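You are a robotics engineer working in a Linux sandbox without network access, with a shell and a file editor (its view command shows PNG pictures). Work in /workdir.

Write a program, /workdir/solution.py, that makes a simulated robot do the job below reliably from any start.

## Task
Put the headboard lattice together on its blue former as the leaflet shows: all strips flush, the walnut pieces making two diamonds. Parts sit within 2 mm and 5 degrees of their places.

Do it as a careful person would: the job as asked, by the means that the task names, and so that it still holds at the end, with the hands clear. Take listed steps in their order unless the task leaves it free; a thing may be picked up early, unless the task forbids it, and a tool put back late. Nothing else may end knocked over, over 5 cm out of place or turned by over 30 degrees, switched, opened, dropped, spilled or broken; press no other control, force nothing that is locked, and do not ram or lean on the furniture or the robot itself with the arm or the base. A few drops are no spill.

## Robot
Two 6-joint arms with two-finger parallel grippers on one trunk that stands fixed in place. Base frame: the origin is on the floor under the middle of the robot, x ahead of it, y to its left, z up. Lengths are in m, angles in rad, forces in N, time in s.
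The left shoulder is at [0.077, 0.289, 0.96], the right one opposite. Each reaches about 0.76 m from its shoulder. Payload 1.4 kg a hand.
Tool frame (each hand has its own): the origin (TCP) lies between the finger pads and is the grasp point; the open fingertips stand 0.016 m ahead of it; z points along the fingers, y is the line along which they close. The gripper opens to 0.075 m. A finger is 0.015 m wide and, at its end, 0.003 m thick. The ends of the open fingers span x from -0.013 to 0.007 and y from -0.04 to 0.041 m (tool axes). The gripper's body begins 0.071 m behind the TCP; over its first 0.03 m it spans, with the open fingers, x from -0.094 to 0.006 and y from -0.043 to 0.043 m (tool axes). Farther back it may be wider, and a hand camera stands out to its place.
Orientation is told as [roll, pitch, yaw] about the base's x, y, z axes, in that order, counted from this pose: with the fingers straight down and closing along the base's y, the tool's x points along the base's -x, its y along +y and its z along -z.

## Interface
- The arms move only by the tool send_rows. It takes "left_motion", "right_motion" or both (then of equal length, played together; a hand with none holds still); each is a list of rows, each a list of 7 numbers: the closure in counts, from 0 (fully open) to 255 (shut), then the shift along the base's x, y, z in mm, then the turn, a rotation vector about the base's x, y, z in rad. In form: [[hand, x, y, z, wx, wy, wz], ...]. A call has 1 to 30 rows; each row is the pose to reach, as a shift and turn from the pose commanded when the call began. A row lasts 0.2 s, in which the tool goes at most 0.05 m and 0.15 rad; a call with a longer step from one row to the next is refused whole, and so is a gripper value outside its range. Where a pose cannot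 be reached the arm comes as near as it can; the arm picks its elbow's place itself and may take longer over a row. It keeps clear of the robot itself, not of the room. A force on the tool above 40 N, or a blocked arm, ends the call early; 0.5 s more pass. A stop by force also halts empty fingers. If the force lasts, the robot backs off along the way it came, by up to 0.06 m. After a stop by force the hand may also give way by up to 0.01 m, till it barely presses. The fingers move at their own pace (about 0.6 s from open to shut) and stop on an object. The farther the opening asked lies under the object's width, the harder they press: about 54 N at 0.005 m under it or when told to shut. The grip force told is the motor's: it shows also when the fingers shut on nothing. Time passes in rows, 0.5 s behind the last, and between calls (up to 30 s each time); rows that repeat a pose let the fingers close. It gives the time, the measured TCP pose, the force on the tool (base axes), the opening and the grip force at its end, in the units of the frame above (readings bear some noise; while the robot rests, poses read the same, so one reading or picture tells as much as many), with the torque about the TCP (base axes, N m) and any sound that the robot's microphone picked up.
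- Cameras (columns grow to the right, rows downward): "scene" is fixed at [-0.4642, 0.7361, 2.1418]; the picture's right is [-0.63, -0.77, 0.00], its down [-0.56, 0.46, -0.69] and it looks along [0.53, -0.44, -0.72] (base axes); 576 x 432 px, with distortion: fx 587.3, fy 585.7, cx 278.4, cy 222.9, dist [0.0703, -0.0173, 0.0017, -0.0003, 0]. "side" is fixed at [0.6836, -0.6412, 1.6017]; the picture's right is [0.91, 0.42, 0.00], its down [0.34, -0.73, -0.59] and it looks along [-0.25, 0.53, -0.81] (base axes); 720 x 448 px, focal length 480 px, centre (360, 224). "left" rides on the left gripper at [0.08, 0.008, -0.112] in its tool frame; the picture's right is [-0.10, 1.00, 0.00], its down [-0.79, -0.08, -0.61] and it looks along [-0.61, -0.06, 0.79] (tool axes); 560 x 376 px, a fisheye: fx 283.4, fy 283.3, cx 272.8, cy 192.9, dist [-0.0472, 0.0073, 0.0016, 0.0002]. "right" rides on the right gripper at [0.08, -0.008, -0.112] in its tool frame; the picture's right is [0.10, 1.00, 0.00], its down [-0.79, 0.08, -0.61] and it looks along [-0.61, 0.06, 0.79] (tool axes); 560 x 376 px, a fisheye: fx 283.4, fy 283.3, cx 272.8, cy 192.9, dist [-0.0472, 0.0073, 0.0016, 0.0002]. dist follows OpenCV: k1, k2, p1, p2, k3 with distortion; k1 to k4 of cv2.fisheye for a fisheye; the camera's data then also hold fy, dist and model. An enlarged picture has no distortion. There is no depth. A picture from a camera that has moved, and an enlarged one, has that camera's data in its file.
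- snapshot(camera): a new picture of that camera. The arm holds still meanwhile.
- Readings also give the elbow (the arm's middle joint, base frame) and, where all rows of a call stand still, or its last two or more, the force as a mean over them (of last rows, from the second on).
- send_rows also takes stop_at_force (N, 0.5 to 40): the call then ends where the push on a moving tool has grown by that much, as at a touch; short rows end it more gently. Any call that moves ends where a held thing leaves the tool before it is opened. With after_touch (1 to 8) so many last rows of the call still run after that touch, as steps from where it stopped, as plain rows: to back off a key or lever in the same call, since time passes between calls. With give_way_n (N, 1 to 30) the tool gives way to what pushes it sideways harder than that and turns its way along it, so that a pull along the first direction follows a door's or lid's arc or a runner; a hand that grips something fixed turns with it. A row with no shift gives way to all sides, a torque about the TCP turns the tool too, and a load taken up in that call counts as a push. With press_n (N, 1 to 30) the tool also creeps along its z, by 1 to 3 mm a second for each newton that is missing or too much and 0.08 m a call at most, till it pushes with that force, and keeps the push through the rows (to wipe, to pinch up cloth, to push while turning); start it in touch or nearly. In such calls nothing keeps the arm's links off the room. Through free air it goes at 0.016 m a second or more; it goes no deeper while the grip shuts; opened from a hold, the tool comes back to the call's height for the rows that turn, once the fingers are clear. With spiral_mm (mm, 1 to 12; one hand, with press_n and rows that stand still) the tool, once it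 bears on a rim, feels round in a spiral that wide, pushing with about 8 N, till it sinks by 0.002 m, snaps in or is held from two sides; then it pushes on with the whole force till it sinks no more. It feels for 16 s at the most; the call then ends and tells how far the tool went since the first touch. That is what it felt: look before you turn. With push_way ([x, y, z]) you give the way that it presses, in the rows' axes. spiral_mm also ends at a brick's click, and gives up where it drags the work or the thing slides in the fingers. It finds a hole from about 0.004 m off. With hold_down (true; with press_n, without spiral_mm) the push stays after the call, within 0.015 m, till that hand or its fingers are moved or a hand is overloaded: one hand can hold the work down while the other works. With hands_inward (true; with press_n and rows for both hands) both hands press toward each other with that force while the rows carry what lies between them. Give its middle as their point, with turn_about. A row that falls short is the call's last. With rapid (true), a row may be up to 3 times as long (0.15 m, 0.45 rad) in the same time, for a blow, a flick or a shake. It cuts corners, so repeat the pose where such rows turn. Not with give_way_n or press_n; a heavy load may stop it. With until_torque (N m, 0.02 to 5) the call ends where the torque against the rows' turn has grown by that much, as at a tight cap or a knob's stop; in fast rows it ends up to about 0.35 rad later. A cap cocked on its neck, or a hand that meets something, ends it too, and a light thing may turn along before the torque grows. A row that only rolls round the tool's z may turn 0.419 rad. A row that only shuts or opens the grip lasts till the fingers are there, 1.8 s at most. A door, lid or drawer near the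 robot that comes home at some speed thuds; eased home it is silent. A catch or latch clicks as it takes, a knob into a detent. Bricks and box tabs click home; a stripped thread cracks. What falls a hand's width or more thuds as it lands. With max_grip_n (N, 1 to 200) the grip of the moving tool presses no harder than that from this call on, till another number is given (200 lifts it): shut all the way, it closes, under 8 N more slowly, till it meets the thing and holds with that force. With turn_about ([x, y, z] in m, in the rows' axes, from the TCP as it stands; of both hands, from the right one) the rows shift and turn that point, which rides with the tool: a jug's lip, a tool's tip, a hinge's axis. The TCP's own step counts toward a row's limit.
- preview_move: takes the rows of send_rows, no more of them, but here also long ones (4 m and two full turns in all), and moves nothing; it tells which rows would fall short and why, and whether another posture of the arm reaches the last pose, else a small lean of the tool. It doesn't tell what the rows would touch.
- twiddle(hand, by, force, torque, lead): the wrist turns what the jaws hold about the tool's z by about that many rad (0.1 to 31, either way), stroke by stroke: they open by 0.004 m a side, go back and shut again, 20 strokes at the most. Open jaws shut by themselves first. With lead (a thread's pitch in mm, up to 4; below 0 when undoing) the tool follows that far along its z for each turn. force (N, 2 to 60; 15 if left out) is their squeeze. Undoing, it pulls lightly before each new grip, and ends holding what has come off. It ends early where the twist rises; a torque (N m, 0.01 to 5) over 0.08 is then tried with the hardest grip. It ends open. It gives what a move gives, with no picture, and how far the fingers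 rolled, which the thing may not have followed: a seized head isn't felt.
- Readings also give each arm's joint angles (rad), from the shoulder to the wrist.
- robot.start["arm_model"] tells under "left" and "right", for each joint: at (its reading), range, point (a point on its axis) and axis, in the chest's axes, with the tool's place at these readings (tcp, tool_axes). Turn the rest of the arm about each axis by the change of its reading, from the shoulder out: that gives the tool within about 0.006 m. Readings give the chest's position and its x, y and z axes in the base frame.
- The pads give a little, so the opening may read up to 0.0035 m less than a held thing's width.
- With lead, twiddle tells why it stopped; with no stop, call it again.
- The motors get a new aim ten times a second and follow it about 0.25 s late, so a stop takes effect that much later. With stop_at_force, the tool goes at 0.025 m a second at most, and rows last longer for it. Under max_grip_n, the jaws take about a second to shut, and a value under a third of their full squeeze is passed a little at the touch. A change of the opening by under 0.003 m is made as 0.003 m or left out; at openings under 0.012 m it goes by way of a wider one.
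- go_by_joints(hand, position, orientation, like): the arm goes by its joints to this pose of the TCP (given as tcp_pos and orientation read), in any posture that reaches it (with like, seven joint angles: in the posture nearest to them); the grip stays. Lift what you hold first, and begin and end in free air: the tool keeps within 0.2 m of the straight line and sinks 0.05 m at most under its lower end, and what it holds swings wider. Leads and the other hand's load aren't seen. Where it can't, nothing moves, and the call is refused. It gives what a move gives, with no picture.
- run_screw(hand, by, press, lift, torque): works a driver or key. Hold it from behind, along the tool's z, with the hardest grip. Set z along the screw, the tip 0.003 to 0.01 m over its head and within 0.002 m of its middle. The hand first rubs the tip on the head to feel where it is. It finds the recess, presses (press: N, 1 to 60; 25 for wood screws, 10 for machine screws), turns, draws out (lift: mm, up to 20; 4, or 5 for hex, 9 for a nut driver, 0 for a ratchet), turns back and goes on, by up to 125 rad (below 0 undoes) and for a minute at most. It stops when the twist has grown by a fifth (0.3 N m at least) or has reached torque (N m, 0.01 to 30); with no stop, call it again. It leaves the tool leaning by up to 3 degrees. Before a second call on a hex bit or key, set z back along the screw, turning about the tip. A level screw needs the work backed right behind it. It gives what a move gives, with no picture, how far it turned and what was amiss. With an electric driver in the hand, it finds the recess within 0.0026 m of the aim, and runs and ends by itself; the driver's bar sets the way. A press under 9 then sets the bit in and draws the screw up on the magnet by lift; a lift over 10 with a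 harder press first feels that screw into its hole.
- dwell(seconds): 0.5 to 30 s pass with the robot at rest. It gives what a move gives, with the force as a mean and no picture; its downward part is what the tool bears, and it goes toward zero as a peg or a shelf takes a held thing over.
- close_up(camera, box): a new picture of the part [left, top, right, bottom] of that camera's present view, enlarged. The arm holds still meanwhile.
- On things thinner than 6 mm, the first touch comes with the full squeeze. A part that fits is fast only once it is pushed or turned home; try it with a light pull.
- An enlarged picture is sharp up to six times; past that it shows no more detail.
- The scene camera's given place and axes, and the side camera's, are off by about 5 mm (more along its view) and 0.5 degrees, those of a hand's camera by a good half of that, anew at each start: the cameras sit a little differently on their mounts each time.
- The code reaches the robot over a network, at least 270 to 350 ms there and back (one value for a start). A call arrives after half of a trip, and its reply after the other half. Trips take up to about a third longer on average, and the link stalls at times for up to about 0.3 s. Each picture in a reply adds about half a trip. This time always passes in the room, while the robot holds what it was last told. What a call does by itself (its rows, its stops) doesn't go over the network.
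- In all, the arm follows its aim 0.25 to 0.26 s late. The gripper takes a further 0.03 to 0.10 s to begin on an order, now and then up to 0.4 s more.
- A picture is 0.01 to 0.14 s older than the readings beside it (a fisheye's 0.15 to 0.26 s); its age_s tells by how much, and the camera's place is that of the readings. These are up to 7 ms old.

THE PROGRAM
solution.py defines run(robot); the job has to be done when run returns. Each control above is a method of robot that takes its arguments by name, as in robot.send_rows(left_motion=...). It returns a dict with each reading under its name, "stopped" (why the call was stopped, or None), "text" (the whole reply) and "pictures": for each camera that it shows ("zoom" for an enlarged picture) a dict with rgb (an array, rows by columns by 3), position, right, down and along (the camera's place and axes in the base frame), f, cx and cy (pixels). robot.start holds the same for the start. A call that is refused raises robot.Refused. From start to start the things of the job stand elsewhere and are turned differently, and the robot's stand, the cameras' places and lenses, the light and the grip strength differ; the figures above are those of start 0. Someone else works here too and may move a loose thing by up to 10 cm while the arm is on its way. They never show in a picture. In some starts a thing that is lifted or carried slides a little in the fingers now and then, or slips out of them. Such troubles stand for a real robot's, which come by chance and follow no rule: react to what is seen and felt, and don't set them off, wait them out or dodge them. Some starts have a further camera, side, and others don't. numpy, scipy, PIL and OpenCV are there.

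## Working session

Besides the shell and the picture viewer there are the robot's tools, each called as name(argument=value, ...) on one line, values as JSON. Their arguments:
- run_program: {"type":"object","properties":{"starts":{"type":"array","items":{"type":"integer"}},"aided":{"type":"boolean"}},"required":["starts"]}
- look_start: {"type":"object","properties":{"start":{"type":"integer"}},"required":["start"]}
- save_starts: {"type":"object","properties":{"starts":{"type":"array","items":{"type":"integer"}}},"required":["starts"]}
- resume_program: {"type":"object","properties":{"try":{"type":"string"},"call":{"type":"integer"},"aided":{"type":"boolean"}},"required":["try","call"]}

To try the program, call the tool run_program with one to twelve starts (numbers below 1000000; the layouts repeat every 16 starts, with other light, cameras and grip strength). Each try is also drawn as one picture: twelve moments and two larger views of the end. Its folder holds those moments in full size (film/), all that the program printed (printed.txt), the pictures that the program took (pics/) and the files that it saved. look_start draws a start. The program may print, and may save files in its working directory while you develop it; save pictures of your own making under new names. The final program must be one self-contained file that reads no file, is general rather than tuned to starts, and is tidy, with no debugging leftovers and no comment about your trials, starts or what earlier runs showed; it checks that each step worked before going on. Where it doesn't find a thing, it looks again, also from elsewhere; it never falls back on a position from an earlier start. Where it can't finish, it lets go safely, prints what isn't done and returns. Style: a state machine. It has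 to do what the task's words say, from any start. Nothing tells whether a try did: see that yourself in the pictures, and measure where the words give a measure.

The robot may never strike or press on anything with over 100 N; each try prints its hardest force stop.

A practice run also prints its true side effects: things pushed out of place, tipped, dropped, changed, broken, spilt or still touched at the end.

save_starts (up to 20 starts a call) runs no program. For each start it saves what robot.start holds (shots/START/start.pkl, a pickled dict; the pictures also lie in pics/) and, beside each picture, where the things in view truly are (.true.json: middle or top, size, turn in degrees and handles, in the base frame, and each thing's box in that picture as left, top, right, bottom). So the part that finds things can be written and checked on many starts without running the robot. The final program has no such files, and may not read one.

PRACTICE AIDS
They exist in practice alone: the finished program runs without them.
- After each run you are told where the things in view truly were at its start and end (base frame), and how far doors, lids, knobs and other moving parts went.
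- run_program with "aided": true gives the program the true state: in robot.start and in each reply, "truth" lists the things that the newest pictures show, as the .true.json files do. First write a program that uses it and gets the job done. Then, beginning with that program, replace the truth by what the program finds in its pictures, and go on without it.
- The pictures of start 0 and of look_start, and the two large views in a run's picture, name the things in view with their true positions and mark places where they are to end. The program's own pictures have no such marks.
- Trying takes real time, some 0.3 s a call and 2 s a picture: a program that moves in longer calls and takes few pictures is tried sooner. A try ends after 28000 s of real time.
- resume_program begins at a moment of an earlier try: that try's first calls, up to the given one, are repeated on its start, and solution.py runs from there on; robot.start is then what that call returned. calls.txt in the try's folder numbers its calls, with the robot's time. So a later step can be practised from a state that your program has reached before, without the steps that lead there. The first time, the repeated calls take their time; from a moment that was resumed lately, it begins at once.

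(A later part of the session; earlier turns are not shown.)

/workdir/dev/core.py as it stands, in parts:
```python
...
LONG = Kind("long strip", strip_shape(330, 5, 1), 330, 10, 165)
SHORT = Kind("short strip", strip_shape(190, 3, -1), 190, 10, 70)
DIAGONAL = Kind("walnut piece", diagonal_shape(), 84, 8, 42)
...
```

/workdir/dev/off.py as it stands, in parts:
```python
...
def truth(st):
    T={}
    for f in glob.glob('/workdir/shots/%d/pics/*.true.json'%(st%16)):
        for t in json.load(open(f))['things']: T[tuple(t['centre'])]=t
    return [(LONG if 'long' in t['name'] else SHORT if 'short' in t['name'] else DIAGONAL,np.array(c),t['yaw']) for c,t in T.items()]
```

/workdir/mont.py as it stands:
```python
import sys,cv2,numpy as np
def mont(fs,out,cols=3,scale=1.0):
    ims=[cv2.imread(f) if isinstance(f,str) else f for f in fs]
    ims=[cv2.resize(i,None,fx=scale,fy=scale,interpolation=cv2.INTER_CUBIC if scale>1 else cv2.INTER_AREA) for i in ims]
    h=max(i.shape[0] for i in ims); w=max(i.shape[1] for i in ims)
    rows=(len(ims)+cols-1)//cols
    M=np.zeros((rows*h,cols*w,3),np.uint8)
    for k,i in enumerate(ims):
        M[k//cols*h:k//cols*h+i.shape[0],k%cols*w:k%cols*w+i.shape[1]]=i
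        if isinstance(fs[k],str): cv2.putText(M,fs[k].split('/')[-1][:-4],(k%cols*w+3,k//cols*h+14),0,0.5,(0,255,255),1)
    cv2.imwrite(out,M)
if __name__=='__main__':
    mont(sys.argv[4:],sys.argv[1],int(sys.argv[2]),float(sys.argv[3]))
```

```bash
cd /workdir && cat src/i_job.py; cat dev/tap.py; cat solution.py; cat build.sh
```

```text
# ---------------------------------------------------------------- the job

PLATE_HEIGHT = 0.763                      # a first guess; the pictures settle it
FORMER_DOUBT = (0.03, 0.03, 0.03, 0.1, 0.1, 0.1)
FLUSH = 1.3                               # mm
# Points of the board to look at, from the former's middle: all round it first, then wherever a part may have got to.
VIEWS = ((-0.12, -0.3), (0.04, -0.26), (-0.17, 0), (-0.03, 0.29),
         (0, 0), (0, -0.38), (-0.16, -0.16), (-0.15, 0.3), (0.05, 0.38), (-0.1, -0.48), (-0.05, 0.48))


class State(enum.Enum):
    CALIBRATE = "learn the arms' errors from the former"
    CHOOSE = "choose the next part and place"
    SURVEY = "look for loose parts"
    PICK = "pick a part up"
    ROUTE = "decide where the held part goes"
    HAND_OVER = "hand it over, to turn it upright"
    REST = "lay it on the lattice, to take it anew"
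    SEAT = "guide it into its place"
    CHECK = "see whether it sits flush"
    PRESS = "press it down"
    SLIDE = "slide the former"
    INSPECT = "look the whole lattice over"
    RECOVER = "get clear after a trouble"
    FINISH = "let go, clear the hands and report"
    END = "end"


class Job:
    """The state machine: each state is a method that returns the next state."""

    def __init__(self, robot):
        readings = dict(robot.start)
        self.robot = robot
        self.left, self.right = self.arms = [Arm(robot, readings, side) for side in ("left", "right")]
        self.scene = Scene(level((0.5, 0, PLATE_HEIGHT)))
        self.calibrated = self.inspected = False
        self.arm, self.place = self.right, PLACES[0]                       # what is being worked with and on
        self.part = self.grasp = self.load = self.where = self.lost = None
        self.shunned, self.tries = [], collections.Counter()

    def run(self, state=State.CALIBRATE):
        while state is not State.END:
            try:
                state = getattr(self, state.name.lower())()
            except (Trouble, self.robot.Refused) as trouble:
                print(f"Could not {state.value}: {trouble}")
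                self.tries[len(self.scene.filled)] += 1
                state = State.RECOVER if self.tries[len(self.scene.filled)] <= 10 else State.FINISH

    # ---- helpers

    @property
    def clear_height(self):
        return self.scene.former[2, 3] + CARRYING_HEIGHT + 10 * MM

    def planner(self):
        return Planner(self.arms, self.scene, self.shunned)

    def park(self, arm):
        goal = hand_pose(arm.base * (1, 1, 0) + (0.2, arm.sign * 0.17, PLATE_HEIGHT + 0.19), arm.sign * 30 * DEG)
        if np.linalg.norm(gap(arm.pose, goal)[:3]) > 0.04:
            arm.travel(goal, self.clear_height)

    def use(self, arm):
        self.park(other_arm(self.arms, arm))
        self.arm = arm
        return arm

    def look_at(self, point, distance):
        """A picture from above a point, by the arm on its side, with the narrowed fingers out of the way."""
        arm = self.use(self.arm if abs(point[1]) < 0.08 else self.left if point[1] > 0 else self.right)
        yaw = arm.bearing(point) / 2
        poses = [arm.sighting_pose(point + rot(Z * yaw) @ X * ahead, distance, yaw, lean * DEG)
                 for ahead in (0.08, 0.04, 0.12, 0, -0.05, -0.1) for lean in range(-10, 35, 5)]
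        arm.opening = 13 * MM
        arm.travel(min(poses, key=lambda pose: max(0.5, posture_cost(arm, pose))), self.clear_height)
        return arm.look()

    def take(self, arm, kind, grasp, locate, others=()):
        """Comes down on a part, whose pose locate() tells from a fresh look, and shuts the fingers on it."""
        arm.settle(grasp.before(locate(), 0.02), 2 * MM, tries=2)
        pose = locate()
        goal = pose @ grasp.approach
        arm.glide(goal, 5 * MM)
        if gap(goal, arm.pose)[:3] @ pose[:3, :3] @ grasp.back > 4.5 * MM:
            arm.grip(grasp.width + 5 * MM)
        arm.settle(goal, 1.2 * MM, tries=3)
        if apart(arm.pose, goal) > 4 * MM:
            raise Trouble(f"the fingers do not get down beside the {kind.name}")
        miss = inv(goal) @ arm.pose
        arm.grip(0)
        load = Load(arm, kind, grasp.hold @ shift(miss[:3, 3] * (1, 0, 1)) @ turn_about(Y * rotvec(miss[:3, :3])), grasp.width)
        load.check()
        return load

    def locator(self, arm, part, others=()):
        """A function that finds a loose part anew from where the arm stands."""
        def locate():
            pose = self.scene.see_part(arm, part.kind, part.pose, others)
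            if pose is None:
                raise Trouble(f"the {part.kind.name} is not where it was")
            part.pose = pose
            return pose
        return locate

    # ---- states

    def calibrate(self):
        calibration = None
        for arm in (self.right, self.left):
            picture, fit = self.find_former(self.use(arm))
            calibration = calibration or Calibration(self.arms, level((*fit.pose[:2, 3], PLATE_HEIGHT), yaw_of(fit.pose)))
            calibration.add(arm, picture, fit)
            for turn, lean, roll, distance in ((45, 0, 0, 0.2), (50, 20, -20, 0.15), (0, 0, 15, 0.22), (0, 25, 0, 0.15),
                                               (-55, 0, 0, 0.2), (-30, 15, 20, 0.17)):
                target = calibration.former[:3, 3]
                poses = (arm.sighting_pose(target + unit(arm.base - target) * (1, 1, 0) * back, distance,
                                           arm.bearing(target) + arm.sign * turn * DEG,
                                           (lean + more) * DEG, arm.sign * roll * DEG)
                         for back, more in ((0, 0), (0.03, 5), (0.06, 10), (0.1, 10), (0.14, 15)))
                pose = next((pose for pose in poses if arm.strain(pose) < 0.7), None)
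                if pose is not None:
                    arm.travel(pose, self.clear_height)
                    picture = arm.look()
                    fit = Fit(picture, [(FORMER, np.eye(4))], calibration.former, FORMER_DOUBT, radius=30)
                    if fit.quality > 0.5 and fit.count > 60:
                        calibration.add(arm, picture, fit)
        self.scene, self.calibrated = Scene(calibration.former), True
        return State.CHOOSE

    def find_former(self, arm):
        for x, y, yaw in ((0.38, 0.1, -10), (0.36, -0.08, -20), (0.36, 0.25, 0), (0.25, 0.1, -10)):
            place = (x, arm.sign * y, PLATE_HEIGHT + 0.22)
            arm.travel(hand_pose(place, arm.sign * yaw * DEG, 12 * DEG), self.clear_height)
            picture = arm.look()
            guess = spot_former(picture, PLATE_HEIGHT)
            if guess is not None:
                fit = Fit(picture, [(FORMER, np.eye(4))], guess, FORMER_DOUBT, radius=45)
                if fit.quality > 0.5 and fit.count > 60:
                    return picture, fit
        raise Trouble("the former is not to be seen")

    def choose(self):
        scene, empty = self.scene, self.scene.empty()
        if not empty:
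            if not self.inspected:
                return State.INSPECT
            self.where = scene.home
            return State.SLIDE if apart(scene.former, scene.home) > 0.03 else State.FINISH
        places = [place for place in empty if place.step == empty[0].step]
        parts = [part for part in scene.loose if part.kind is places[0].kind]
        if not parts or self.lost is not None:
            return State.SURVEY
        planner = self.planner()
        cost, self.part, self.place, self.arm, self.grasp = planner.choice(
            [part for part in parts if scene.on_former(part.pose)] or parts, places)
        if scene.filled and self.tries[State.SLIDE] < 5 and (cost > 1.5 or places[0].kind is not LONG):
            self.where = planner.nearer((17 if cost < HOPELESS else 12) * MM)
            if self.where is not None:
                return State.SLIDE
        if cost == HOPELESS:
            scene.loose = [part for part in scene.loose if part not in parts]
            raise Trouble(f"no {places[0].kind.name} can be brought to its place")
        return State.PICK

    def survey(self):
        scene, needed = self.scene, self.scene.empty()[0].kind
        wanted = collections.Counter(place.kind for place in scene.empty())
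        points = [scene.home[:3, 3] + (x, y, -PLATE) for x, y in VIEWS]
        if self.lost is not None:
            points.insert(0, np.r_[self.lost[:2, 3], points[0][2]])
        for count, point in enumerate(points):
            found = collections.Counter(part.kind for part in scene.loose)
            if found[needed] and count >= 4 or found[needed] >= wanted[needed] and scene.filled:
                break
            picture = self.look_at(point, 0.19)
            for kind in wanted:
                for fit in find_parts(picture, kind, point, 0.3, scene.bodies()):
                    scene.note(kind, fit.pose)
        self.lost = None
        if not any(part.kind is needed for part in scene.loose):
            raise Trouble(f"no loose {needed.name} is to be seen")
        return State.CHOOSE

    def pick(self):
        arm, part, grasp = self.use(self.arm), self.part, self.grasp
        self.scene.loose.remove(part)
        self.lost, arm.opening = part.pose, grasp.opening
        self.shunned.append(part.pose @ grasp.approach)
        arm.travel(grasp.before(part.pose, 0.035), self.clear_height)
        self.load = self.take(arm, part.kind, grasp, self.locator(arm, part))
        arm.glide(shift(Z * 0.04) @ arm.pose, 8 * MM)
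        self.load.check()
        self.shunned.pop()
        self.lost = None
        return State.ROUTE

    def route(self):
        load = self.load
        if load.kind is DIAGONAL and face_toward(-load.hold[:, 2]) == 2:
            load.hold = turn_about(X * np.pi) @ load.hold
        self.scene.see_hold(load.arm.look(), load)
        cost, state, self.where = self.planner().routing(load, self.place)
        if cost == HOPELESS:
            raise Trouble(f"there is no way on with the {load.kind.name}")
        return state

    def hand_over(self):
        load, (pose, grasp) = self.load, self.where
        giver, taker = load.arm, other_arm(self.arms, load.arm)
        giver.travel(pose @ load.hold, pose[2, 3] - 0.02)
        load.check()
        taker.opening = grasp.opening
        taker.travel(grasp.before(load.pose, 0.04), pose[2, 3])
        others = [(hand_shape(load.width), giver.pose)]
        self.load = self.take(taker, load.kind, grasp, self.locator(taker, Part(load.kind, load.pose), others))
        giver.grip(load.width + 16 * MM)
        giver.glide(giver.pose @ shift(-Z * 0.04), 8 * MM)
        self.use(taker)
        self.load.check()
        return State.ROUTE

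    def rest(self):
        seating = Seating(self.scene, self.load, self.where)
        seating.lay_down()
        seating.let_go()
        self.scene.note(self.load.kind, seating.place)
        self.load = None
        return State.CHOOSE

    def seat(self):
        load, at = self.load, self.scene.former @ self.where
        inward = inv(at)[:3, :3] @ (load.arm.base - at[:3, 3])
        signs = np.where((load.hold[0, 3] if load.kind is LONG else inward[0], inward[1]) > np.zeros(2), 1, -1)
        seating = Seating(self.scene, load, self.where, signs)
        {LONG: seating.long_strip, SHORT: seating.short_strip, DIAGONAL: seating.diagonal}[load.kind]()
        seating.let_go()
        self.load = None
        return State.CHECK

    def check(self):
        scene, place = self.scene, self.place
        self.arm.grip(WIDE)
        picture = self.arm.look()
        former = scene.see_former(picture, [(place.kind.shape, scene.former @ place.pose)])
        heights = scene.see_place(picture, former, place)
        if heights is None or heights.max() > FLUSH:
            self.lost = former @ place.pose
            raise Trouble(f"{place.name} is not flush")
        scene.filled.append(place)
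        self.inspected = False
        return State.CHOOSE

    def press(self):
        return State.CHECK

    def slide(self):
        scene, goal = self.scene, self.where
        self.tries[State.SLIDE] += 1
        cost, *choice = self.planner().handle(goal)
        if cost == HOPELESS:
            raise Trouble("there is nothing to hold it by")
        place, arm, grasp = choice
        self.use(arm).opening = opening_for(grasp.width)
        arm.travel(grasp.before(scene.former @ place.pose, 0.035), self.clear_height)
        load = self.take(arm, place.kind, grasp, lambda: scene.see_former(arm.look()) @ place.pose)
        start = arm.pose
        drag(arm, goal @ inv(scene.former) @ start, scene.former[:3, 3] - start[:3, 3])
        scene.former = level((*(arm.pose @ inv(start) @ scene.former)[:2, 3], scene.former[2, 3]), yaw_of(scene.former))
        rest = arm.pose
        arm.grip(opening_for(load.width))
        arm.settle(rest, 2.5 * MM, 3 * MM, 2)
        arm.glide(shift(Z * 0.045) @ arm.pose, 8 * MM)
        scene.see_former(arm.look())
        self.inspected = False
        return State.CHOOSE

    def inspect(self):
        self.inspected = True
        return State.CHOOSE

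    def recover(self):
        if self.load and not self.load.held:
            self.lost, self.load = self.load.pose, None
        for arm in self.arms:
            if not (self.load and self.load.arm is arm) and arm.opening == 0:
                arm.grip(opening_for(arm.reading("gripper_width")))
            if arm.pose[2, 3] < self.clear_height - 0.02:
                arm.glide(shift(Z * 0.04) @ arm.pose, 6 * MM)
        return State.ROUTE if self.load else State.CHOOSE if self.calibrated else State.CALIBRATE

    def finish(self):
        for arm in self.arms:
            self.park(arm)
        for place in self.scene.empty():
            print(f"Not done: {place.name}")
        return State.END


def run(robot):
    Job(robot).run()
"""dev only: logs calls, fits and prints"""
import sys,pickle,time,copy,os,traceback,glob
os.environ['OMP_NUM_THREADS']='1'
import numpy as np, cv2, core
from core import MM,DEG,inv,gap
cv2.setNumThreads(1)
np.set_printoptions(precision=1,suppress=True,linewidth=200)
OUT=None
def say(*a):
    global OUT
    if OUT is None: OUT=open('out.txt','w',buffering=1)
    print(*a,file=OUT)
class Tap:
    def __init__(s,robot):
        s.r=robot; s.start=robot.start; s.Refused=robot.Refused; s.f=open('calls.pkl','wb'); s.dump('start',{},robot.start); s.truth=robot.start.get('truth')
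    def dump(s,name,kw,r):
        r=dict(r); r['n']=N[0]
        if name!='start' and r.get('pictures'): r['pictures']={c:{k:v for k,v in p.items() if k!='rgb'} for c,p in r['pictures'].items()}
        pickle.dump((name,kw,r),s.f); s.f.flush()
    def __getattr__(s,name):
        fn=getattr(s.r,name)
        def call(**kw):
            r=fn(**kw); N[0]+=1; s.dump(name,kw,r); CLOCK[0]=r.get('clock',CLOCK[0])
            if r.get('truth'): s.truth=r['truth']
            if r.get('stopped'): say('#%d'%N[0],'STOP',r['stopped'])
            for k in r:
                if 'out of reach' in k: say('#%d'%N[0],'REACH',r[k])
            return r
        return call
N=[0]; CLOCK=[0]; VERBOSE=[False]
NAME={id(core.FORMER):'former',id(core.LONG.shape):'long',id(core.SHORT.shape):'short',id(core.DIAGONAL.shape):'diag'}
LAST=[None]
_init=core.Fit.__init__
def init(self,picture,group,guess,doubt,others=(),radius=12):
    t=time.process_time(); _init(self,picture,group,guess,doubt,others,radius)
    d=core.gap(guess,self.pose); R=guess[:3,:3]; name=NAME.get(id(group[0][0]),'?'); LAST.append(self); del LAST[:-4]
    if VERBOSE[0]: say('#%d'%N[0],'fit',name,'q %.2f n %d'%(self.quality,self.count),'at',self.pose[:3,3]*1000,'d',R.T@d[:3]*1000,np.degrees(R.T@d[3:]),'%.2fs'%(time.process_time()-t))
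    if self.count:
        with open('fits.pkl','ab') as f: pickle.dump(dict(n=N[0],name=name,q=self.quality,uv=self.pixels.astype(np.float32),good=self.good.astype(np.float32),seen=self.seen,pose=self.pose,cam=picture.pose,hand=picture.hand[1]),f)
core.Fit.__init__=init
def guard(fn):
    def run(robot):
        try: fn(Tap(robot))
        except Halt: pass
        except BaseException: say(traceback.format_exc()); raise
    return run
class Halt(BaseException): pass
def objects():
    o={k:getattr(core,k) for k in ('LONG','SHORT','DIAGONAL','FORMER')}
    o.update({k+'.shape':getattr(core,k).shape for k in ('LONG','SHORT','DIAGONAL')}); o.update({'P%d'%i:p for i,p in enumerate(core.PLACES)}); return o
def save(job,state):
    ids={id(v):k for k,v in objects().items()}
    class P(pickle.Pickler):
        def persistent_id(self,o): return 'robot' if isinstance(o,Tap) else ids.get(id(o))
    for a in job.arms: a.readings.pop('pictures',None)
    os.makedirs('st',exist_ok=True)
    with open('st/%d_%s.pkl'%(N[0],state),'wb') as f: P(f).dump(job.__dict__)
def load(robot,run,n,state='*'):
    path=sorted(glob.glob('/workdir/runs/%s/st/%d_%s.pkl'%(run,n,state)),key=os.path.getmtime)[0]; o=objects()
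    class U(pickle.Unpickler):
        def persistent_load(self,k): return robot if k=='robot' else o[k]
    job=core.Job.__new__(core.Job); job.__dict__.update(U(open(path,'rb')).load()); N[0]=n
    return job,core.State[path.split('/')[-1].split('_',1)[1][:-4].upper()]
def wrap(owner,name,fn):
    old=getattr(owner,name); setattr(owner,name,lambda *a,**k: fn(old,*a,**k))
def P3(p): return '[%.0f %.0f %.0f y%.0f up%.1f]'%(*p[:3,3]*1000,np.degrees(core.yaw_of(p)),p[2,2])
def six(A,B):
    D=inv(A)@B; return ' '.join('%.1f'%v for v in D[:3,3]*1000)+' | '+' '.join('%.1f'%v for v in np.degrees(core.rotvec(D[:3,:3])))
def find(old,picture,kind,*a):
    v=VERBOSE[0]; VERBOSE[0]=False; t=time.process_time(); r=old(picture,kind,*a); VERBOSE[0]=v
    say('#%d'%N[0],' found',kind.name,'%.1fs'%(time.process_time()-t),*[P3(f.pose)+'%.2f'%f.quality for f in r]); return r
wrap(core,'find_parts',find)
HALT=[lambda job,name,err: False]
def state(name):
    def fn(old,job):
        save(job,name); t=time.process_time()
        if HALT[0](job,name,None): raise Halt
        if name not in('choose','route'): say('#%d'%N[0],name.upper(),job.arm.side,'t%.0f'%CLOCK[0],*([job.place.name[4:-17]] if name in('seat','rest') else []))
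        try: r=old(job)
        except (core.Trouble,job.robot.Refused) as e:
            say('#%d'%N[0],'TROUBLE in',name,':',e)
            if HALT[0](job,name,e): save(job,'recover'); raise Halt
            raise
        if name=='choose' and r.name=='PICK':
            g=job.grasp.approach; say('#%d'%N[0],'CHOOSE %.1fs'%(time.process_time()-t),job.part.kind.name,P3(job.part.pose),'along %.0f dir'%(g[0,3]*1000),np.round(g[:3,2]*10)/10)
        if name in('calibrate','slide'): say('  former',P3(job.scene.former))
        return r
    wrap(core.Job,name,fn)
for s in core.State:
    if s.name!='END': state(s.name.lower())
def fm(v): return 'x%5.1f A%5.1f %5.1f B%5.1f %5.1f r%5.1f'%tuple(v[:6])
def play(old,s,*m):
    try: old(s,*m)
    finally:
        a=s.arm; R=(s.place@s.mirror)[:3,:3]
        say('#%-4d play '%N[0],fm(s.stance_at(a.pose)),' f %4.1f %4.1f %4.1f'%tuple(R.T@np.array(a.readings.get(a.side+'_mean force',(0,0,0)))))
wrap(core.Seating,'play',play)
def look(old,s):
    p,h=s.place,s.load.hold; old(s)
    say('#%-4d look '%N[0],fm(s.stance_at(s.arm.pose)),' q %.2f %.2f'%(LAST[-3].quality,LAST[-2].quality),'dF',gap(p,s.place)[:3]/MM,'dH',six(h,s.load.hold))
wrap(core.Seating,'look',look)
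def see_place(old,sc,pic,F,place):
    r=old(sc,pic,F,place); say('#%-4d place'%N[0],place.name[4:-17],r,'q %.2f %.2f'%(LAST[-2].quality,LAST[-1].quality)); return r
wrap(core.Scene,'see_place',see_place)
def see_part(old,sc,arm,kind,pose,*a):
    r=old(sc,arm,kind,pose,*a); say('#%-4d part  q %.2f'%(N[0],LAST[-1].quality),six(pose,LAST[-1].pose),'' if r is not None else 'REJECTED'); return r
wrap(core.Scene,'see_part',see_part)
def take(old,job,arm,kind,grasp,*a):
    l=old(job,arm,kind,grasp,*a); say('#%-4d took  w %.1f'%(N[0],arm.reading('gripper_width')*1000),six(grasp.hold,l.hold)); return l
wrap(core.Job,'take',take)
import sys; sys.path.insert(0,'/workdir/dev')
from tap import *
from core import *
def zoom(s):
    s.arm.look(apply(s.place,DIAGONAL.shape.corners)*1)
def trial(s,k):
    s.hover(-5, 0, 25, -2, 31, 0)
    s.play((8, dict(x=-5, ya=0, yb=-2, za=13, zb=19, roll=-3, fzb=-0.5)), (12, dict(x=1, fx=2)))
    if k==0: zoom(s)
    s.play((4, dict(za=12, zb=16, fzb=-1.5,fx=1.2)), (16, dict(yb=2)))
    if k==0: zoom(s)
    s.play((6, dict(yb=0,roll=0,x=0,fx=0.3,za=11,zb=13,fza=-.5)))
    if k==0: zoom(s)
    s.play((8, dict(za=24,zb=28,fza=0,fzb=0,fx=0)))
@guard
def run(robot):
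    job,state=load(robot,'023_start6',308,'seat')
    for k,signs in enumerate(((1,1),(1,-1),(-1,1),(-1,-1))):
        say(signs); trial(Seating(job.scene,job.load,job.where,signs),k)
#!/bin/bash
cd /workdir; cat src/[a-z]_*.py > dev/core.py
```

```bash
cd /workdir && cat dev/off.py dev/show.py t15.py dev/sol_halt.py; ls runs | tail -30; cat runs/023_start10/out.txt | tail -40
```

```text
"""offline: rebuild job + picture of a call"""
import sys,os,glob,json,pickle; sys.path.insert(0,'/workdir/dev'); os.environ['OMP_NUM_THREADS']='1'
os.makedirs('/tmp/off',exist_ok=True); os.chdir('/tmp/off')
import tap,core,cv2,numpy as np
from core import *
from tap import P3,six
from show import stream,rundir,picfiles
tap.OUT=sys.stdout if os.environ.get('V') else open('/dev/null','w')
class Run:
    def __init__(s,r):
        s.d=rundir(r); s.calls={c[2]['n']:c for c in stream(s.d+'/calls.pkl')}; s.pf=picfiles(s.d)
        s.states=sorted((int(os.path.basename(f).split('_')[0]),os.path.getmtime(f),os.path.basename(f)[:-4].split('_',1)[1]) for f in glob.glob(s.d+'/st/*'))
        s.start=int(s.d.split('start')[-1])
    def state(s,n): return [t for t in s.states if t[0]<n][-1]
    def at(s,n):
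        m,_,name=s.state(n); job,_=tap.load(s,os.path.basename(s.d),m,name); tap.N[0]=n
        for k in range(m+1,n+1):
            if s.calls[k][0]=='send_rows':
                job.left.readings.update(s.calls[k][2]); getattr(job,list(s.calls[k][1])[0][:-7]).take_readings()
        name,kw,r=s.calls[n]; arm=getattr(job,kw['camera']); data=dict(list(r['pictures'].values())[0]); data['rgb']=cv2.imread(s.pf[n])[...,::-1].copy()
        s.snapshot=lambda **k:dict(pictures={kw['camera']:data})
        return job,arm,arm.look()
    def pics(s,state): return [n for n in s.pf if s.state(n)[2]==state]
def truth(st):
    T={}
    for f in glob.glob('/workdir/shots/%d/pics/*.true.json'%(st%16)):
        for t in json.load(open(f))['things']: T[tuple(t['centre'])]=t
    return [(LONG if 'long' in t['name'] else SHORT if 'short' in t['name'] else DIAGONAL,np.array(c),t['yaw']) for c,t in T.items()]
import sys; sys.path.insert(0,'/workdir/dev'); sys.path.insert(0,'/workdir')
import pickle,glob,numpy as np,cv2
from mont import mont
def stream(f):
    out=[]
    try:
        with open(f,'rb') as h:
            while True: out.append(pickle.load(h))
    except (EOFError,FileNotFoundError,pickle.UnpicklingError): return out
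def rundir(r): return r if '/' in r else glob.glob('/workdir/runs/%s*'%r.replace(':','_start'))[0] if ':' not in r else '/workdir/runs/'+r.replace(':','_start')
def picfiles(d):
    calls=stream(d+'/calls.pkl'); ns=[c[2].get('n',i) for i,c in enumerate(calls) if c[0] in('snapshot','close_up')]
    fs=sorted([f for f in glob.glob(d+'/pics/*.png')],key=lambda f:int(f.split('/')[-1].split('_')[0]))
    fs=[f for f in fs if not f.split('/')[-1].startswith('000')]
    return dict(zip(ns,fs[-len(ns):] if len(fs)>len(ns) else fs))
def overlay(d,n,k=1,crop=None,marks=True,fits=None,pf=None):
    pf=pf or picfiles(d); n=min(pf,key=lambda m:abs(m-n)); im=cv2.imread(pf[n]); x0=y0=0
    if crop: x0,y0,x1,y1=crop; im=im[y0:y1,x0:x1]
    im=cv2.resize(im,None,fx=k,fy=k,interpolation=cv2.INTER_CUBIC)
    if marks:
      for f in fits or stream(d+'/fits.pkl'):
        if f['n']==n and f['q']>=marks-1:
            for uv,g in zip(f['uv'],f['good']):
                p=(uv-(x0,y0)+.5)*k-.5; cv2.circle(im,(int(p[0]*16),int(p[1]*16)),int(7*max(k,1.5)),(0,255,0) if g>0.5 else (0,0,255),-1,cv2.LINE_AA,4)
    cv2.putText(im,'#%d'%n,(3,14),0,0.5,(0,255,255),1); return im
if __name__=='__main__':
    # show.py run:start cols scale marks(0 none, 1+minq) crop|- n...
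    d=rundir(sys.argv[1]); crop=None if sys.argv[5]=='-' else [int(v) for v in sys.argv[5].split(',')]
    fits=stream(d+'/fits.pkl'); pf=picfiles(d)
    mont([overlay(d,int(n),float(sys.argv[3]),crop,float(sys.argv[4]),fits,pf) for n in sys.argv[6:]],'/workdir/v/a.png',int(sys.argv[2]),1.0)
import sys; sys.path.insert(0,'/workdir/dev')
from off import *
import core
for r in sys.argv[1:]:
  R=Run(r); T=truth(R.start)
  for n in R.pics('survey'):
    job,arm,pic=R.at(n); sc=job.scene
    ray=pic.pose[:3,2]; pt=pic.pose[:3,3]+ray*(sc.former[2,3]-PLATE-pic.pose[2,3])/ray[2]; out=[]
    for kind in (LONG,SHORT,DIAGONAL):
        for f in core.find_parts(pic,kind,pt,0.33,sc.bodies()):
            d=min(np.linalg.norm(c[:2]-f.pose[:2,3]) for k,c,y in T if k is kind)
            out.append(kind.name[0]+('%.2f'%f.quality)[1:]+'/%.1f'%end_marks(pic,kind,f.pose,sc.bodies()).min()+('' if face_toward(f.pose[2])==0 else 'F%d'%face_toward(f.pose[2]))+('' if d<.022 else '!!'+P3(f.pose)))
    print(r,n,*out)
import sys; sys.path.insert(0,'/workdir/dev')
from tap import *
@guard
def run(robot):
    HALT[0]=lambda job,name,err: err is not None
    core.Job(robot).run()
005_start2
005_start7
006_start2
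007_start2
008_start2
008_start4
009_start0
009_start1
009_start10
009_start13
009_start5
009_start9
010_start10
011_start10
012_start10
013_start10
014_start10
015_start10
016_start10
017_start10
018_start10
019_start10
020_start0
020_start10
021_start10
021_start6
022_start6
023_start10
023_start6
024_start6
#58   play  x  1.2 A -0.6  -0.2 B -0.9   8.1 r -3.8  f -3.2 -3.4  3.2
#59   play  x  2.1 A  1.0  -0.0 B  5.4   6.4 r -3.5  f -3.3 -3.8  2.7
#60   play  x  5.0 A -0.8   1.6 B -3.4  -1.2 r  0.2  f -1.3  6.0  1.0
#61   play  x  0.6 A -0.6   0.5 B  0.2  -0.3 r  0.0  f  1.7  3.4  1.3
#63 CHECK right t167
#65   place long strip at x 70, y 0 [ 0.1 -0.2] q 0.82 0.81
#65 CHOOSE 0.1s long strip [287 -45 748 y89 up1.0] along -35 dir [ 0.  0. -1.]
#65 PICK right t168
#67   part  q 0.87 0.5 0.0 -0.1 | -1.1 0.0 -0.0 
#69   part  q 0.88 -0.5 -0.4 0.2 | 0.0 -0.1 -0.0 
#74   took  w 58.4 0.3 0.0 -1.7 | 0.0 0.2 0.0
#76 SEAT right t185 long strip at x 0, y 0
#78   look  x -5.3 A -9.2  32.8 B -8.1  43.6 r -6.4  q 0.77 0.80 dF [-0.6  0.2  0. ] dH 0.0 0.1 -0.0 | 0.0 -0.2 0.0
#80   play  x -4.6 A  0.5   5.5 B -5.9  20.3 r -6.1  f -1.2 -3.4  0.9
#81   play  x  2.6 A  0.5   1.4 B -6.1  10.0 r -4.1  f -2.1  1.9  0.2
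#82   play  x  1.8 A  1.5   0.6 B  4.4   6.7 r -3.2  f -2.5 -1.9  3.0
#83   play  x  1.1 A  1.8   0.7 B  6.4   6.8 r -3.3  f -4.4 -4.7  2.6
#84   play  x  4.2 A -0.9   1.0 B -2.6  -1.0 r  0.2  f -5.9 -1.3  1.1
#85   play  x  0.2 A -0.2   0.2 B  1.1   0.5 r  0.4  f  1.0  1.1  1.1
#87 CHECK right t226
#89   place long strip at x 0, y 0 [-0.   0.2] q 0.85 0.85
#89 CHOOSE 0.1s long strip [246 -44 749 y-91 up1.0] along 35 dir [-0.  -0.2 -1. ]
#89 PICK right t227
#91   part  q 0.86 -0.0 -1.4 0.0 | 0.5 0.1 0.0 
#93   part  q 0.83 0.2 -0.3 0.2 | 0.3 0.1 0.1 
#98   took  w 58.1 -0.2 0.0 -1.6 | -0.0 -0.3 -0.0
#100 SEAT right t244 long strip at x -70, y 0
#102  look  x -8.8 A -7.6  30.7 B -4.6  45.9 r -6.0  q 0.81 0.83 dF [ 0.3 -0.8 -0.2] dH 0.0 -0.0 -0.0 | 0.0 0.1 0.0
#104  play  x -4.2 A  0.9   1.8 B -4.3  14.7 r -5.7  f -1.7 -3.7  0.3
#105  play  x  2.6 A  0.0   2.2 B -6.2   9.5 r -4.2  f -1.1  2.2  0.1
#106  play  x  1.3 A  0.9   2.4 B  5.0   6.7 r -3.1  f -0.7 -0.2  2.5
#107  play  x  0.6 A  1.2   2.0 B  6.8   7.1 r -3.1  f -4.1 -4.8  2.2
#108  play  x  3.5 A -1.2   1.6 B -1.9  -1.6 r  0.4  f -2.6  4.6  1.7
#109  play  x -0.1 A -0.3   1.0 B  2.0  -0.6 r  0.5  f  0.8  0.1  2.2
#111 CHECK right t284
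#113  place long strip at x -70, y 0 [0.6 0.1] q 0.84 0.84
#113 CHOOSE 0.1s short strip [398 168 743 y-1 up1.0] along -35 dir [ 0.3  0.  -1. ]
#113 PICK left t286
#116  part  q 0.51 1.5 -0.4 1.3 | 0.4 -0.2 0.0 REJECTED
#116 TROUBLE in pick : the short strip is not where it was
```

```bash
cd /workdir && cat runs/023_start6/out.txt | tail -130; cat runs/024_start6/out.txt
```

```text
#95   took  w 58.2 -3.2 0.0 0.3 | 0.0 -0.9 -0.0
#97 SEAT left t223 long strip at x 70, y 0
#99   look  x-11.3 A -3.4  27.7 B -2.0  43.8 r -5.5  q 0.77 0.49 dF [1.  1.8 1.3] dH -0.4 0.0 0.2 | 0.1 -0.8 0.0
#102  play  x -5.6 A -1.4   0.6 B -3.4  14.0 r -6.1  f -1.7 -5.2 -0.5
#103  play  x  1.4 A -2.6   0.9 B -7.1  13.0 r -4.7  f -1.9  1.5 -0.4
#104  play  x  1.5 A -2.1   0.8 B -1.4   2.4 r -4.6  f -2.4 -1.0  1.0
#105  play  x -0.0 A -2.9   1.3 B -2.7  -0.8 r -0.5  f -1.6 -2.7  0.6
#108 CHECK left t257
#110  place long strip at x 70, y 0 [ 0.1 -0. ] q 0.64 0.63
#110 SURVEY left t258
#113  found short strip 1.5s
#113  found walnut piece 0.6s [384 -179 745 y6 up1.0]0.64 [478 -292 746 y67 up1.0]0.79
#115  found short strip 1.7s
#115  found walnut piece 0.6s [595 -172 744 y4 up1.0]0.81 [655 -257 744 y-76 up1.0]0.84 [568 -208 743 y-0 up1.0]0.67 [574 -258 744 y-38 up1.0]0.82 [567 -324 741 y-15 up1.0]0.76
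#117  found short strip 1.8s
#117  found walnut piece 0.6s [566 -203 747 y-1 up1.0]0.66 [597 -169 745 y4 up1.0]0.63
#120  found short strip 1.6s
#120  found walnut piece 0.3s
#122  found short strip 1.6s
#122  found walnut piece 0.6s [570 -211 746 y0 up1.0]0.66 [598 -177 744 y-0 up1.0]0.70 [593 -167 751 y1 up1.0]0.69
#125  found short strip 1.7s
#125  found walnut piece 0.6s [573 -259 744 y-39 up1.0]0.80 [594 -173 744 y4 up1.0]0.74 [563 -327 743 y-15 up1.0]0.73 [567 -208 743 y0 up1.0]0.73 [477 -293 745 y67 up1.0]0.52
#127  found short strip 1.6s
#127  found walnut piece 0.7s [651 -254 748 y-75 up1.0]0.81 [562 -319 744 y-16 up1.0]0.80 [478 -291 745 y66 up1.0]0.84 [572 -256 746 y-38 up1.0]0.64 [566 -206 747 y-1 up1.0]0.70 [384 -178 746 y6 up1.0]0.56 [359 -262 746 y-71 up1.0]0.62
#130  found short strip 1.2s
#130  found walnut piece 0.2s
#132  found short strip 1.5s
#132  found walnut piece 0.4s
#135  found short strip 1.5s
#135  found walnut piece 0.6s [571 -261 744 y-39 up1.0]0.73 [381 -182 745 y7 up1.0]0.62 [589 -177 746 y5 up1.0]0.64 [563 -212 746 y1 up1.0]0.68 [648 -258 745 y-77 up1.0]0.78 [560 -331 743 y-13 up1.0]0.79 [475 -295 745 y67 up1.0]0.57
#138  found short strip 1.7s [506 265 743 y-0 up1.0]0.87 [506 307 745 y-1 up1.0]0.81 [506 346 746 y-1 up1.0]0.83 [506 386 746 y-1 up1.0]0.80
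#138  found walnut piece 0.5s
#138 SLIDE left t347
#147  took  w 58.2 -1.1 0.0 -1.4 | 0.0 -0.1 -0.0
  former [481 48 762 y0 up1.0]
#165 CHOOSE 0.1s short strip [506 265 743 y-0 up1.0] along -35 dir [ 0.1  0.  -1. ]
#165 PICK left t400
#167  part  q 0.89 0.5 0.1 4.4 | 0.0 0.1 0.2 
#169  part  q 0.79 -0.2 0.1 -0.0 | 0.0 0.3 -0.1 
#171  took  w 9.0 0.7 0.0 0.5 | 0.0 0.1 0.0
#173 SEAT left t413 short strip at x 0, y 0
#175  look  x -8.1 A -2.3  40.9 B -2.7  43.3 r -4.7  q 0.75 0.87 dF [-0.2 -1.3  1.4] dH 0.2 0.1 -0.7 | 0.0 0.2 0.0
#177  play  x -3.7 A  3.3  10.3 B  3.7   8.4 r -1.0  f  3.2  0.0  0.6
#178  play  x  2.7 A -0.1   2.2 B -0.3  -1.5 r -0.2  f -4.7 -0.3  0.3
#179  play  x  0.2 A -0.7   0.1 B -0.5  -0.4 r -0.2  f -2.1 -0.7  1.8
#182 CHECK left t441
#184  place short strip at x 0, y 0 [-0.4 -0.2] q 0.88 0.89
#184 CHOOSE 0.1s short strip [506 307 745 y-1 up1.0] along -35 dir [ 0.1  0.  -1. ]
#184 PICK left t443
#186  part  q 0.79 0.4 -0.8 3.2 | -0.0 0.1 0.5 
#188  part  q 0.80 0.3 0.5 -0.5 | 0.0 -0.3 0.0 
#191  took  w 9.0 0.4 0.0 0.8 | 0.0 0.1 0.0
#193 SEAT left t457 short strip at x 0, y 70
#195  look  x -7.6 A -3.5  42.0 B -4.5  42.6 r -4.9  q 0.80 0.92 dF [-1.   0.1  0.2] dH 0.1 0.2 -0.8 | 0.1 0.0 -0.1
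#197  play  x -4.1 A  3.0   9.9 B  3.6   9.2 r -1.3  f  1.7 -0.6  1.3
#198  play  x  2.5 A -0.4   1.4 B  0.2  -1.8 r -0.2  f -5.2 -0.5  0.8
#199  play  x -0.2 A -0.1   0.3 B  0.9  -0.3 r -0.5  f -1.9  0.0  2.7
#202 CHECK left t485
#204  place short strip at x 0, y 70 [-0.1  0.1] q 0.90 0.90
#204 CHOOSE 0.1s short strip [506 346 746 y-1 up1.0] along -35 dir [ 0.3  0.  -1. ]
#204 PICK left t487
#206  part  q 0.60 -0.9 0.0 4.5 | -0.7 1.3 0.2 
#208  part  q 0.69 0.6 -0.4 -0.8 | 0.1 -0.4 0.1 
#213  took  w 9.0 -0.7 0.0 0.8 | 0.0 -0.0 0.0
#215 SEAT left t504 short strip at x 0, y -70
#217  look  x -6.3 A -2.8  41.1 B -3.2  43.3 r -5.1  q 0.86 0.77 dF [ 1.1 -1.2  1.9] dH 0.5 0.0 -0.7 | 0.1 0.6 -0.0
#219  play  x -3.2 A  3.6  12.6 B  4.9  12.0 r -1.0  f  4.5  1.5  1.7
#220  play  x  3.2 A  1.0   4.7 B  1.3   0.6 r -0.0  f -0.2  2.1  0.6
#221  play  x  0.7 A  0.7   3.3 B  1.2   3.0 r -0.3  f -1.9 -1.4  3.4
#224 CHECK left t533
#226  place short strip at x 0, y -70 [-0.5 -1. ] q 0.89 0.89
#226 CHOOSE 0.0s short strip [506 386 746 y-1 up1.0] along -35 dir [ 0.1  0.  -1. ]
#226 PICK left t534
#228  part  q 0.86 0.0 0.1 1.5 | 0.0 -0.0 0.5 
#231  part  q 0.90 0.3 -0.0 0.8 | 0.0 -0.5 0.0 
#236  took  w 9.0 -0.2 0.0 0.3 | 0.0 -0.2 0.0
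#238 SEAT left t553 short strip at x 0, y 140
#240  look  x-10.2 A -3.3  43.0 B -4.1  44.6 r -4.5  q 0.85 0.99 dF [-2.6  0.3 -0.7] dH 0.1 0.1 -1.1 | 0.1 -0.2 -0.1
#242  play  x -3.2 A  3.2  10.3 B  4.3   9.6 r -1.1  f  3.0 -0.7  1.1
#243  play  x  2.5 A -0.4   2.0 B -0.2  -1.3 r -0.5  f -2.4  0.4  0.7
#244  play  x -0.3 A -0.5   0.3 B  0.1   0.3 r -0.5  f -1.8  0.0  2.4
#247 CHECK left t582
#249  place short strip at x 0, y 140 [-0.2 -0. ] q 0.85 0.85
#249 SURVEY left t583
#252  found short strip 1.8s
#252  found walnut piece 0.7s [384 -178 743 y6 up1.0]0.61 [477 -291 747 y67 up1.0]0.83 [358 -261 746 y-71 up1.0]0.63
#254  found short strip 1.8s
#254  found walnut piece 0.7s [595 -172 745 y3 up1.0]0.80 [654 -257 745 y-76 up1.0]0.86 [567 -208 744 y-0 up1.0]0.66 [573 -258 744 y-37 up1.0]0.80 [566 -325 741 y-16 up1.0]0.89
#256  found short strip 1.5s
#256  found walnut piece 0.6s [567 -204 746 y-1 up1.0]0.68 [596 -168 746 y3 up1.0]0.67
#259  found short strip 1.8s
#259  found walnut piece 0.3s
#261  found short strip 1.5s
#261  found walnut piece 0.7s [595 -174 746 y-2 up1.0]0.66 [570 -210 746 y-2 up1.0]0.60
#264  found short strip 1.7s
#264  found walnut piece 0.6s [573 -259 744 y-38 up1.0]0.84 [566 -209 744 y0 up1.0]0.72 [557 -327 748 y-16 up1.0]0.68 [594 -173 744 y4 up1.0]0.73 [477 -293 746 y67 up1.0]0.51
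#266  found short strip 1.6s
#266  found walnut piece 0.6s [652 -254 747 y-75 up1.0]0.76 [562 -319 744 y-16 up1.0]0.78 [478 -291 746 y67 up1.0]0.84 [572 -255 747 y-38 up1.0]0.60 [566 -206 746 y-0 up1.0]0.68 [383 -177 747 y5 up1.0]0.42
#269  found short strip 1.6s
#269  found walnut piece 0.3s
#271  found short strip 1.5s
#271  found walnut piece 0.4s
#274  found short strip 1.7s
#274  found walnut piece 0.6s [562 -211 745 y1 up1.0]0.73 [570 -260 743 y-39 up1.0]0.79 [380 -181 744 y6 up1.0]0.65 [588 -177 746 y5 up1.0]0.71 [560 -331 743 y-13 up1.0]0.80 [647 -258 746 y-77 up1.0]0.81 [475 -294 744 y68 up1.0]0.66
#277  found short strip 1.7s [507 426 744 y-0 up1.0]0.96
#277  found walnut piece 0.7s
#277 CHOOSE 0.1s short strip [507 426 744 y-0 up1.0] along -35 dir [ 0.5  0.  -0.9]
#277 PICK left t671
#279  part  q 0.51 0.4 -0.8 2.5 | 0.7 0.3 -0.0 
#282  part  q 0.72 0.1 1.2 -0.5 | -0.1 -0.0 0.2 
#284  took  w 9.0 -0.3 0.0 -0.1 | 0.0 0.3 0.0
#286 SEAT left t688 short strip at x 0, y -140
#288  look  x -4.8 A  0.4  40.0 B -0.8  40.4 r -4.3  q 0.81 0.82 dF [ 2.6 -0.9  3.5] dH -0.2 -0.2 0.3 | 0.1 -0.1 -0.3
#290  play  x -4.2 A  3.8   9.6 B  4.0   9.2 r -0.6  f  1.8  1.3  0.5
#291  play  x  0.1 A -1.0   2.3 B -1.0   0.5 r -0.1  f -5.3 -2.5  0.6
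#292  play  x -1.6 A -1.0   0.5 B -0.3   0.9 r -0.3  f  1.0  1.5  1.3
#295 CHECK left t718
#297  place short strip at x 0, y -140 [ 0.2 -0.4] q 0.91 0.91
#297 CHOOSE 0.2s walnut piece [358 -261 746 y-71 up1.0] along 0 dir [ 0.1  0.  -1. ]
#297 PICK right t720
#301  part  q 0.54 4.7 -1.1 0.4 | 0.2 0.5 -0.1 
#303  part  q 0.58 2.3 -0.2 -2.0 | -0.6 -1.9 -0.3 
#306  took  w 7.0 -0.3 0.0 0.9 | 0.0 -0.2 0.0
#308 SEAT right t744 walnut piece at x -35, y -105
#311  look  x-11.6 A -1.5  41.2 B -2.7  47.5 r  0.6  q 0.89 0.79 dF [-4.7  3.5  0.1] dH -0.0 0.1 0.5 | 0.0 -0.3 -0.1
#315  play  x  2.8 A -1.2  15.9 B -2.6  20.8 r -3.5  f -3.6 -0.7 -0.0
#316  play  x  3.2 A -1.1  15.5 B  0.8  18.7 r -3.7  f -3.8 -1.8  0.7
#317  play  x  3.8 A  0.2  15.2 B -2.2  17.6 r  2.4  f -3.8  2.8  0.7
#318  play  x  4.2 A -1.2  14.5 B  1.8  17.6 r -3.5  f -5.3 -1.0  0.9
#318 TROUBLE in seat : the walnut piece does not go in
(1, 1)
#311  look  x-11.7 A -1.3  39.6 B -2.3  45.7 r  0.7  q 0.86 0.82 dF [-5.   3.7  0.2] dH -0.0 0.2 0.4 | -0.0 -0.3 -0.1
#315  play  x  2.0 A -1.6  14.8 B -3.2  20.2 r -3.3  f -2.9 -1.6 -0.1
#317  play  x  1.7 A -1.5  14.5 B -0.3  18.1 r -3.5  f -1.3 -0.4  0.3
#319  play  x  0.8 A -1.0  13.2 B -0.7  15.5 r -0.7  f  0.0  3.4  0.6
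#321  play  x  0.7 A -1.1  23.8 B -0.8  26.9 r -0.3  f -0.3  0.1 -1.0
(1, -1)
#323  look  x -3.3 A  1.4  43.6 B -0.3  50.7 r  0.5  q 0.88 0.91 dF [0.3 0.3 0.1] dH -0.2 0.1 0.2 | 0.0 -0.2 -0.2
#325  play  x  1.5 A  0.6  13.5 B -1.4  18.3 r -2.8  f -2.8 -0.2  0.6
#326  play  x  1.3 A -0.5   6.3 B  0.6   9.3 r -3.2  f -1.1 -2.3  0.2
#327  play  x -1.3 A  0.5   1.0 B  0.5   3.2 r -0.2  f -0.7  3.0  0.3
#328  play  x -0.9 A -0.4  15.4 B -0.4  18.7 r -0.4  f  0.1  0.2 -1.1
(-1, 1)
#330  look  x -8.3 A -0.3  44.0 B -2.7  48.0 r  0.2  q 0.85 0.87 dF [ 0.6 -1.1  0.3] dH -0.0 0.2 -0.4 | -0.0 -0.4 -0.3
#334  play  x  4.0 A  0.3  16.8 B -1.8  21.5 r -3.3  f -2.3  2.4 -0.1
#335  play  x  2.9 A -0.5  12.4 B  0.8  15.8 r -3.3  f -0.3 -1.9 -0.1
#336  play  x -0.0 A  0.1  11.0 B  0.2  13.5 r -0.1  f -0.4  2.5  0.2
#337  play  x -0.5 A  0.7  23.4 B  0.5  27.5 r -0.1  f  0.5 -2.4 -0.7
(-1, -1)
#339  look  x -5.0 A -1.1  41.8 B -2.8  47.3 r -0.1  q 0.84 0.82 dF [-0.6  0.5  0.2] dH -0.1 0.1 0.2 | -0.0 -0.1 -0.0
#341  play  x  4.8 A -0.1  13.8 B -1.7  19.1 r -2.8  f -1.7 -0.1  0.4
#342  play  x  4.3 A -0.6  10.0 B  1.5  14.0 r -3.3  f -1.0 -1.2  0.5
#343  play  x  1.0 A -0.1   3.0 B  0.3   5.8 r -0.2  f  0.6  3.1 -0.0
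#344  play  x  0.4 A -0.6  18.9 B -0.5  22.7 r -0.5  f -0.2 -1.3 -1.0
```

```bash
cd /workdir && cat > t16.py <<'EOF'
import sys; sys.path.insert(0,'/workdir/dev')
from off import *
import glob,json
for st in range(16):
    T=truth(st)
    out=[]
    for kind in (LONG,SHORT,DIAGONAL):
        P=np.array([c for k,c,y in T if k is kind])*1000
        out.append('%s n%d x%4.0f..%4.0f y%4.0f..%4.0f'%(kind.name[0],len(P),P[:,0].min(),P[:,0].max(),P[:,1].min(),P[:,1].max()))
    print(st,*out,sep=' | ')
EOF
python t16.py; python dev/show.py 023:10 2 1.2 0 - 33 35 37 40
```

```text
0 | l n3 x 350.. 432 y   0..   0 | s n5 x 483.. 574 y 216.. 376 | w n8 x 340.. 659 y-347..-225
1 | l n3 x 400.. 482 y   0..   0 | s n5 x 550.. 550 y 216.. 376 | w n8 x 384.. 695 y-373..-199
2 | l n3 x 242.. 332 y-100.. -59 | s n5 x 400.. 400 y 116.. 276 | w n8 x 233.. 547 y-481..-310
3 | l n3 x 300.. 382 y -50.. -50 | s n5 x 365.. 493 y 172.. 326 | w n8 x 279.. 607 y-399..-266
4 | l n3 x 400.. 482 y-100..-100 | s n5 x 508.. 550 y 110.. 276 | w n8 x 383.. 698 y-458..-317
5 | l n3 x 300.. 382 y-150..-150 | s n5 x 450.. 468 y  66.. 226 | w n8 x 269.. 572 y-541..-366
6 | l n3 x 350.. 432 y  50..  50 | s n5 x 500.. 500 y 266.. 426 | w n8 x 353.. 646 y-324..-170
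7 | l n3 x 300.. 382 y   0..   0 | s n5 x 450.. 477 y 216.. 376 | w n8 x 307.. 603 y-388..-206
8 | l n3 x 350.. 432 y   0..   0 | s n5 x 438.. 530 y 207.. 376 | w n8 x 355.. 644 y-388..-235
9 | l n3 x 350.. 432 y-100..-100 | s n5 x 446.. 530 y 107.. 275 | w n8 x 338.. 737 y-476..-313
10 | l n3 x 250.. 332 y -50.. -50 | s n5 x 332.. 400 y 166.. 326 | w n8 x 238.. 510 y-424..-252
11 | l n3 x 404.. 482 y-215.. -50 | s n5 x 550.. 550 y 166.. 326 | w n8 x 486.. 651 y-431..-266
12 | l n3 x 400.. 482 y  50..  50 | s n5 x 550.. 550 y 266.. 426 | w n8 x 426.. 703 y-290..-135
13 | l n3 x 359.. 432 y-309..-100 | s n5 x 500.. 530 y 116.. 276 | w n8 x 430.. 660 y-472..-316
14 | l n3 x 350.. 432 y-100..-100 | s n5 x 500.. 500 y 116.. 276 | w n8 x 351.. 631 y-483..-332
15 | l n3 x 300.. 382 y-100..-100 | s n5 x 450.. 561 y 116.. 276 | w n8 x 300.. 609 y-476..-316
```

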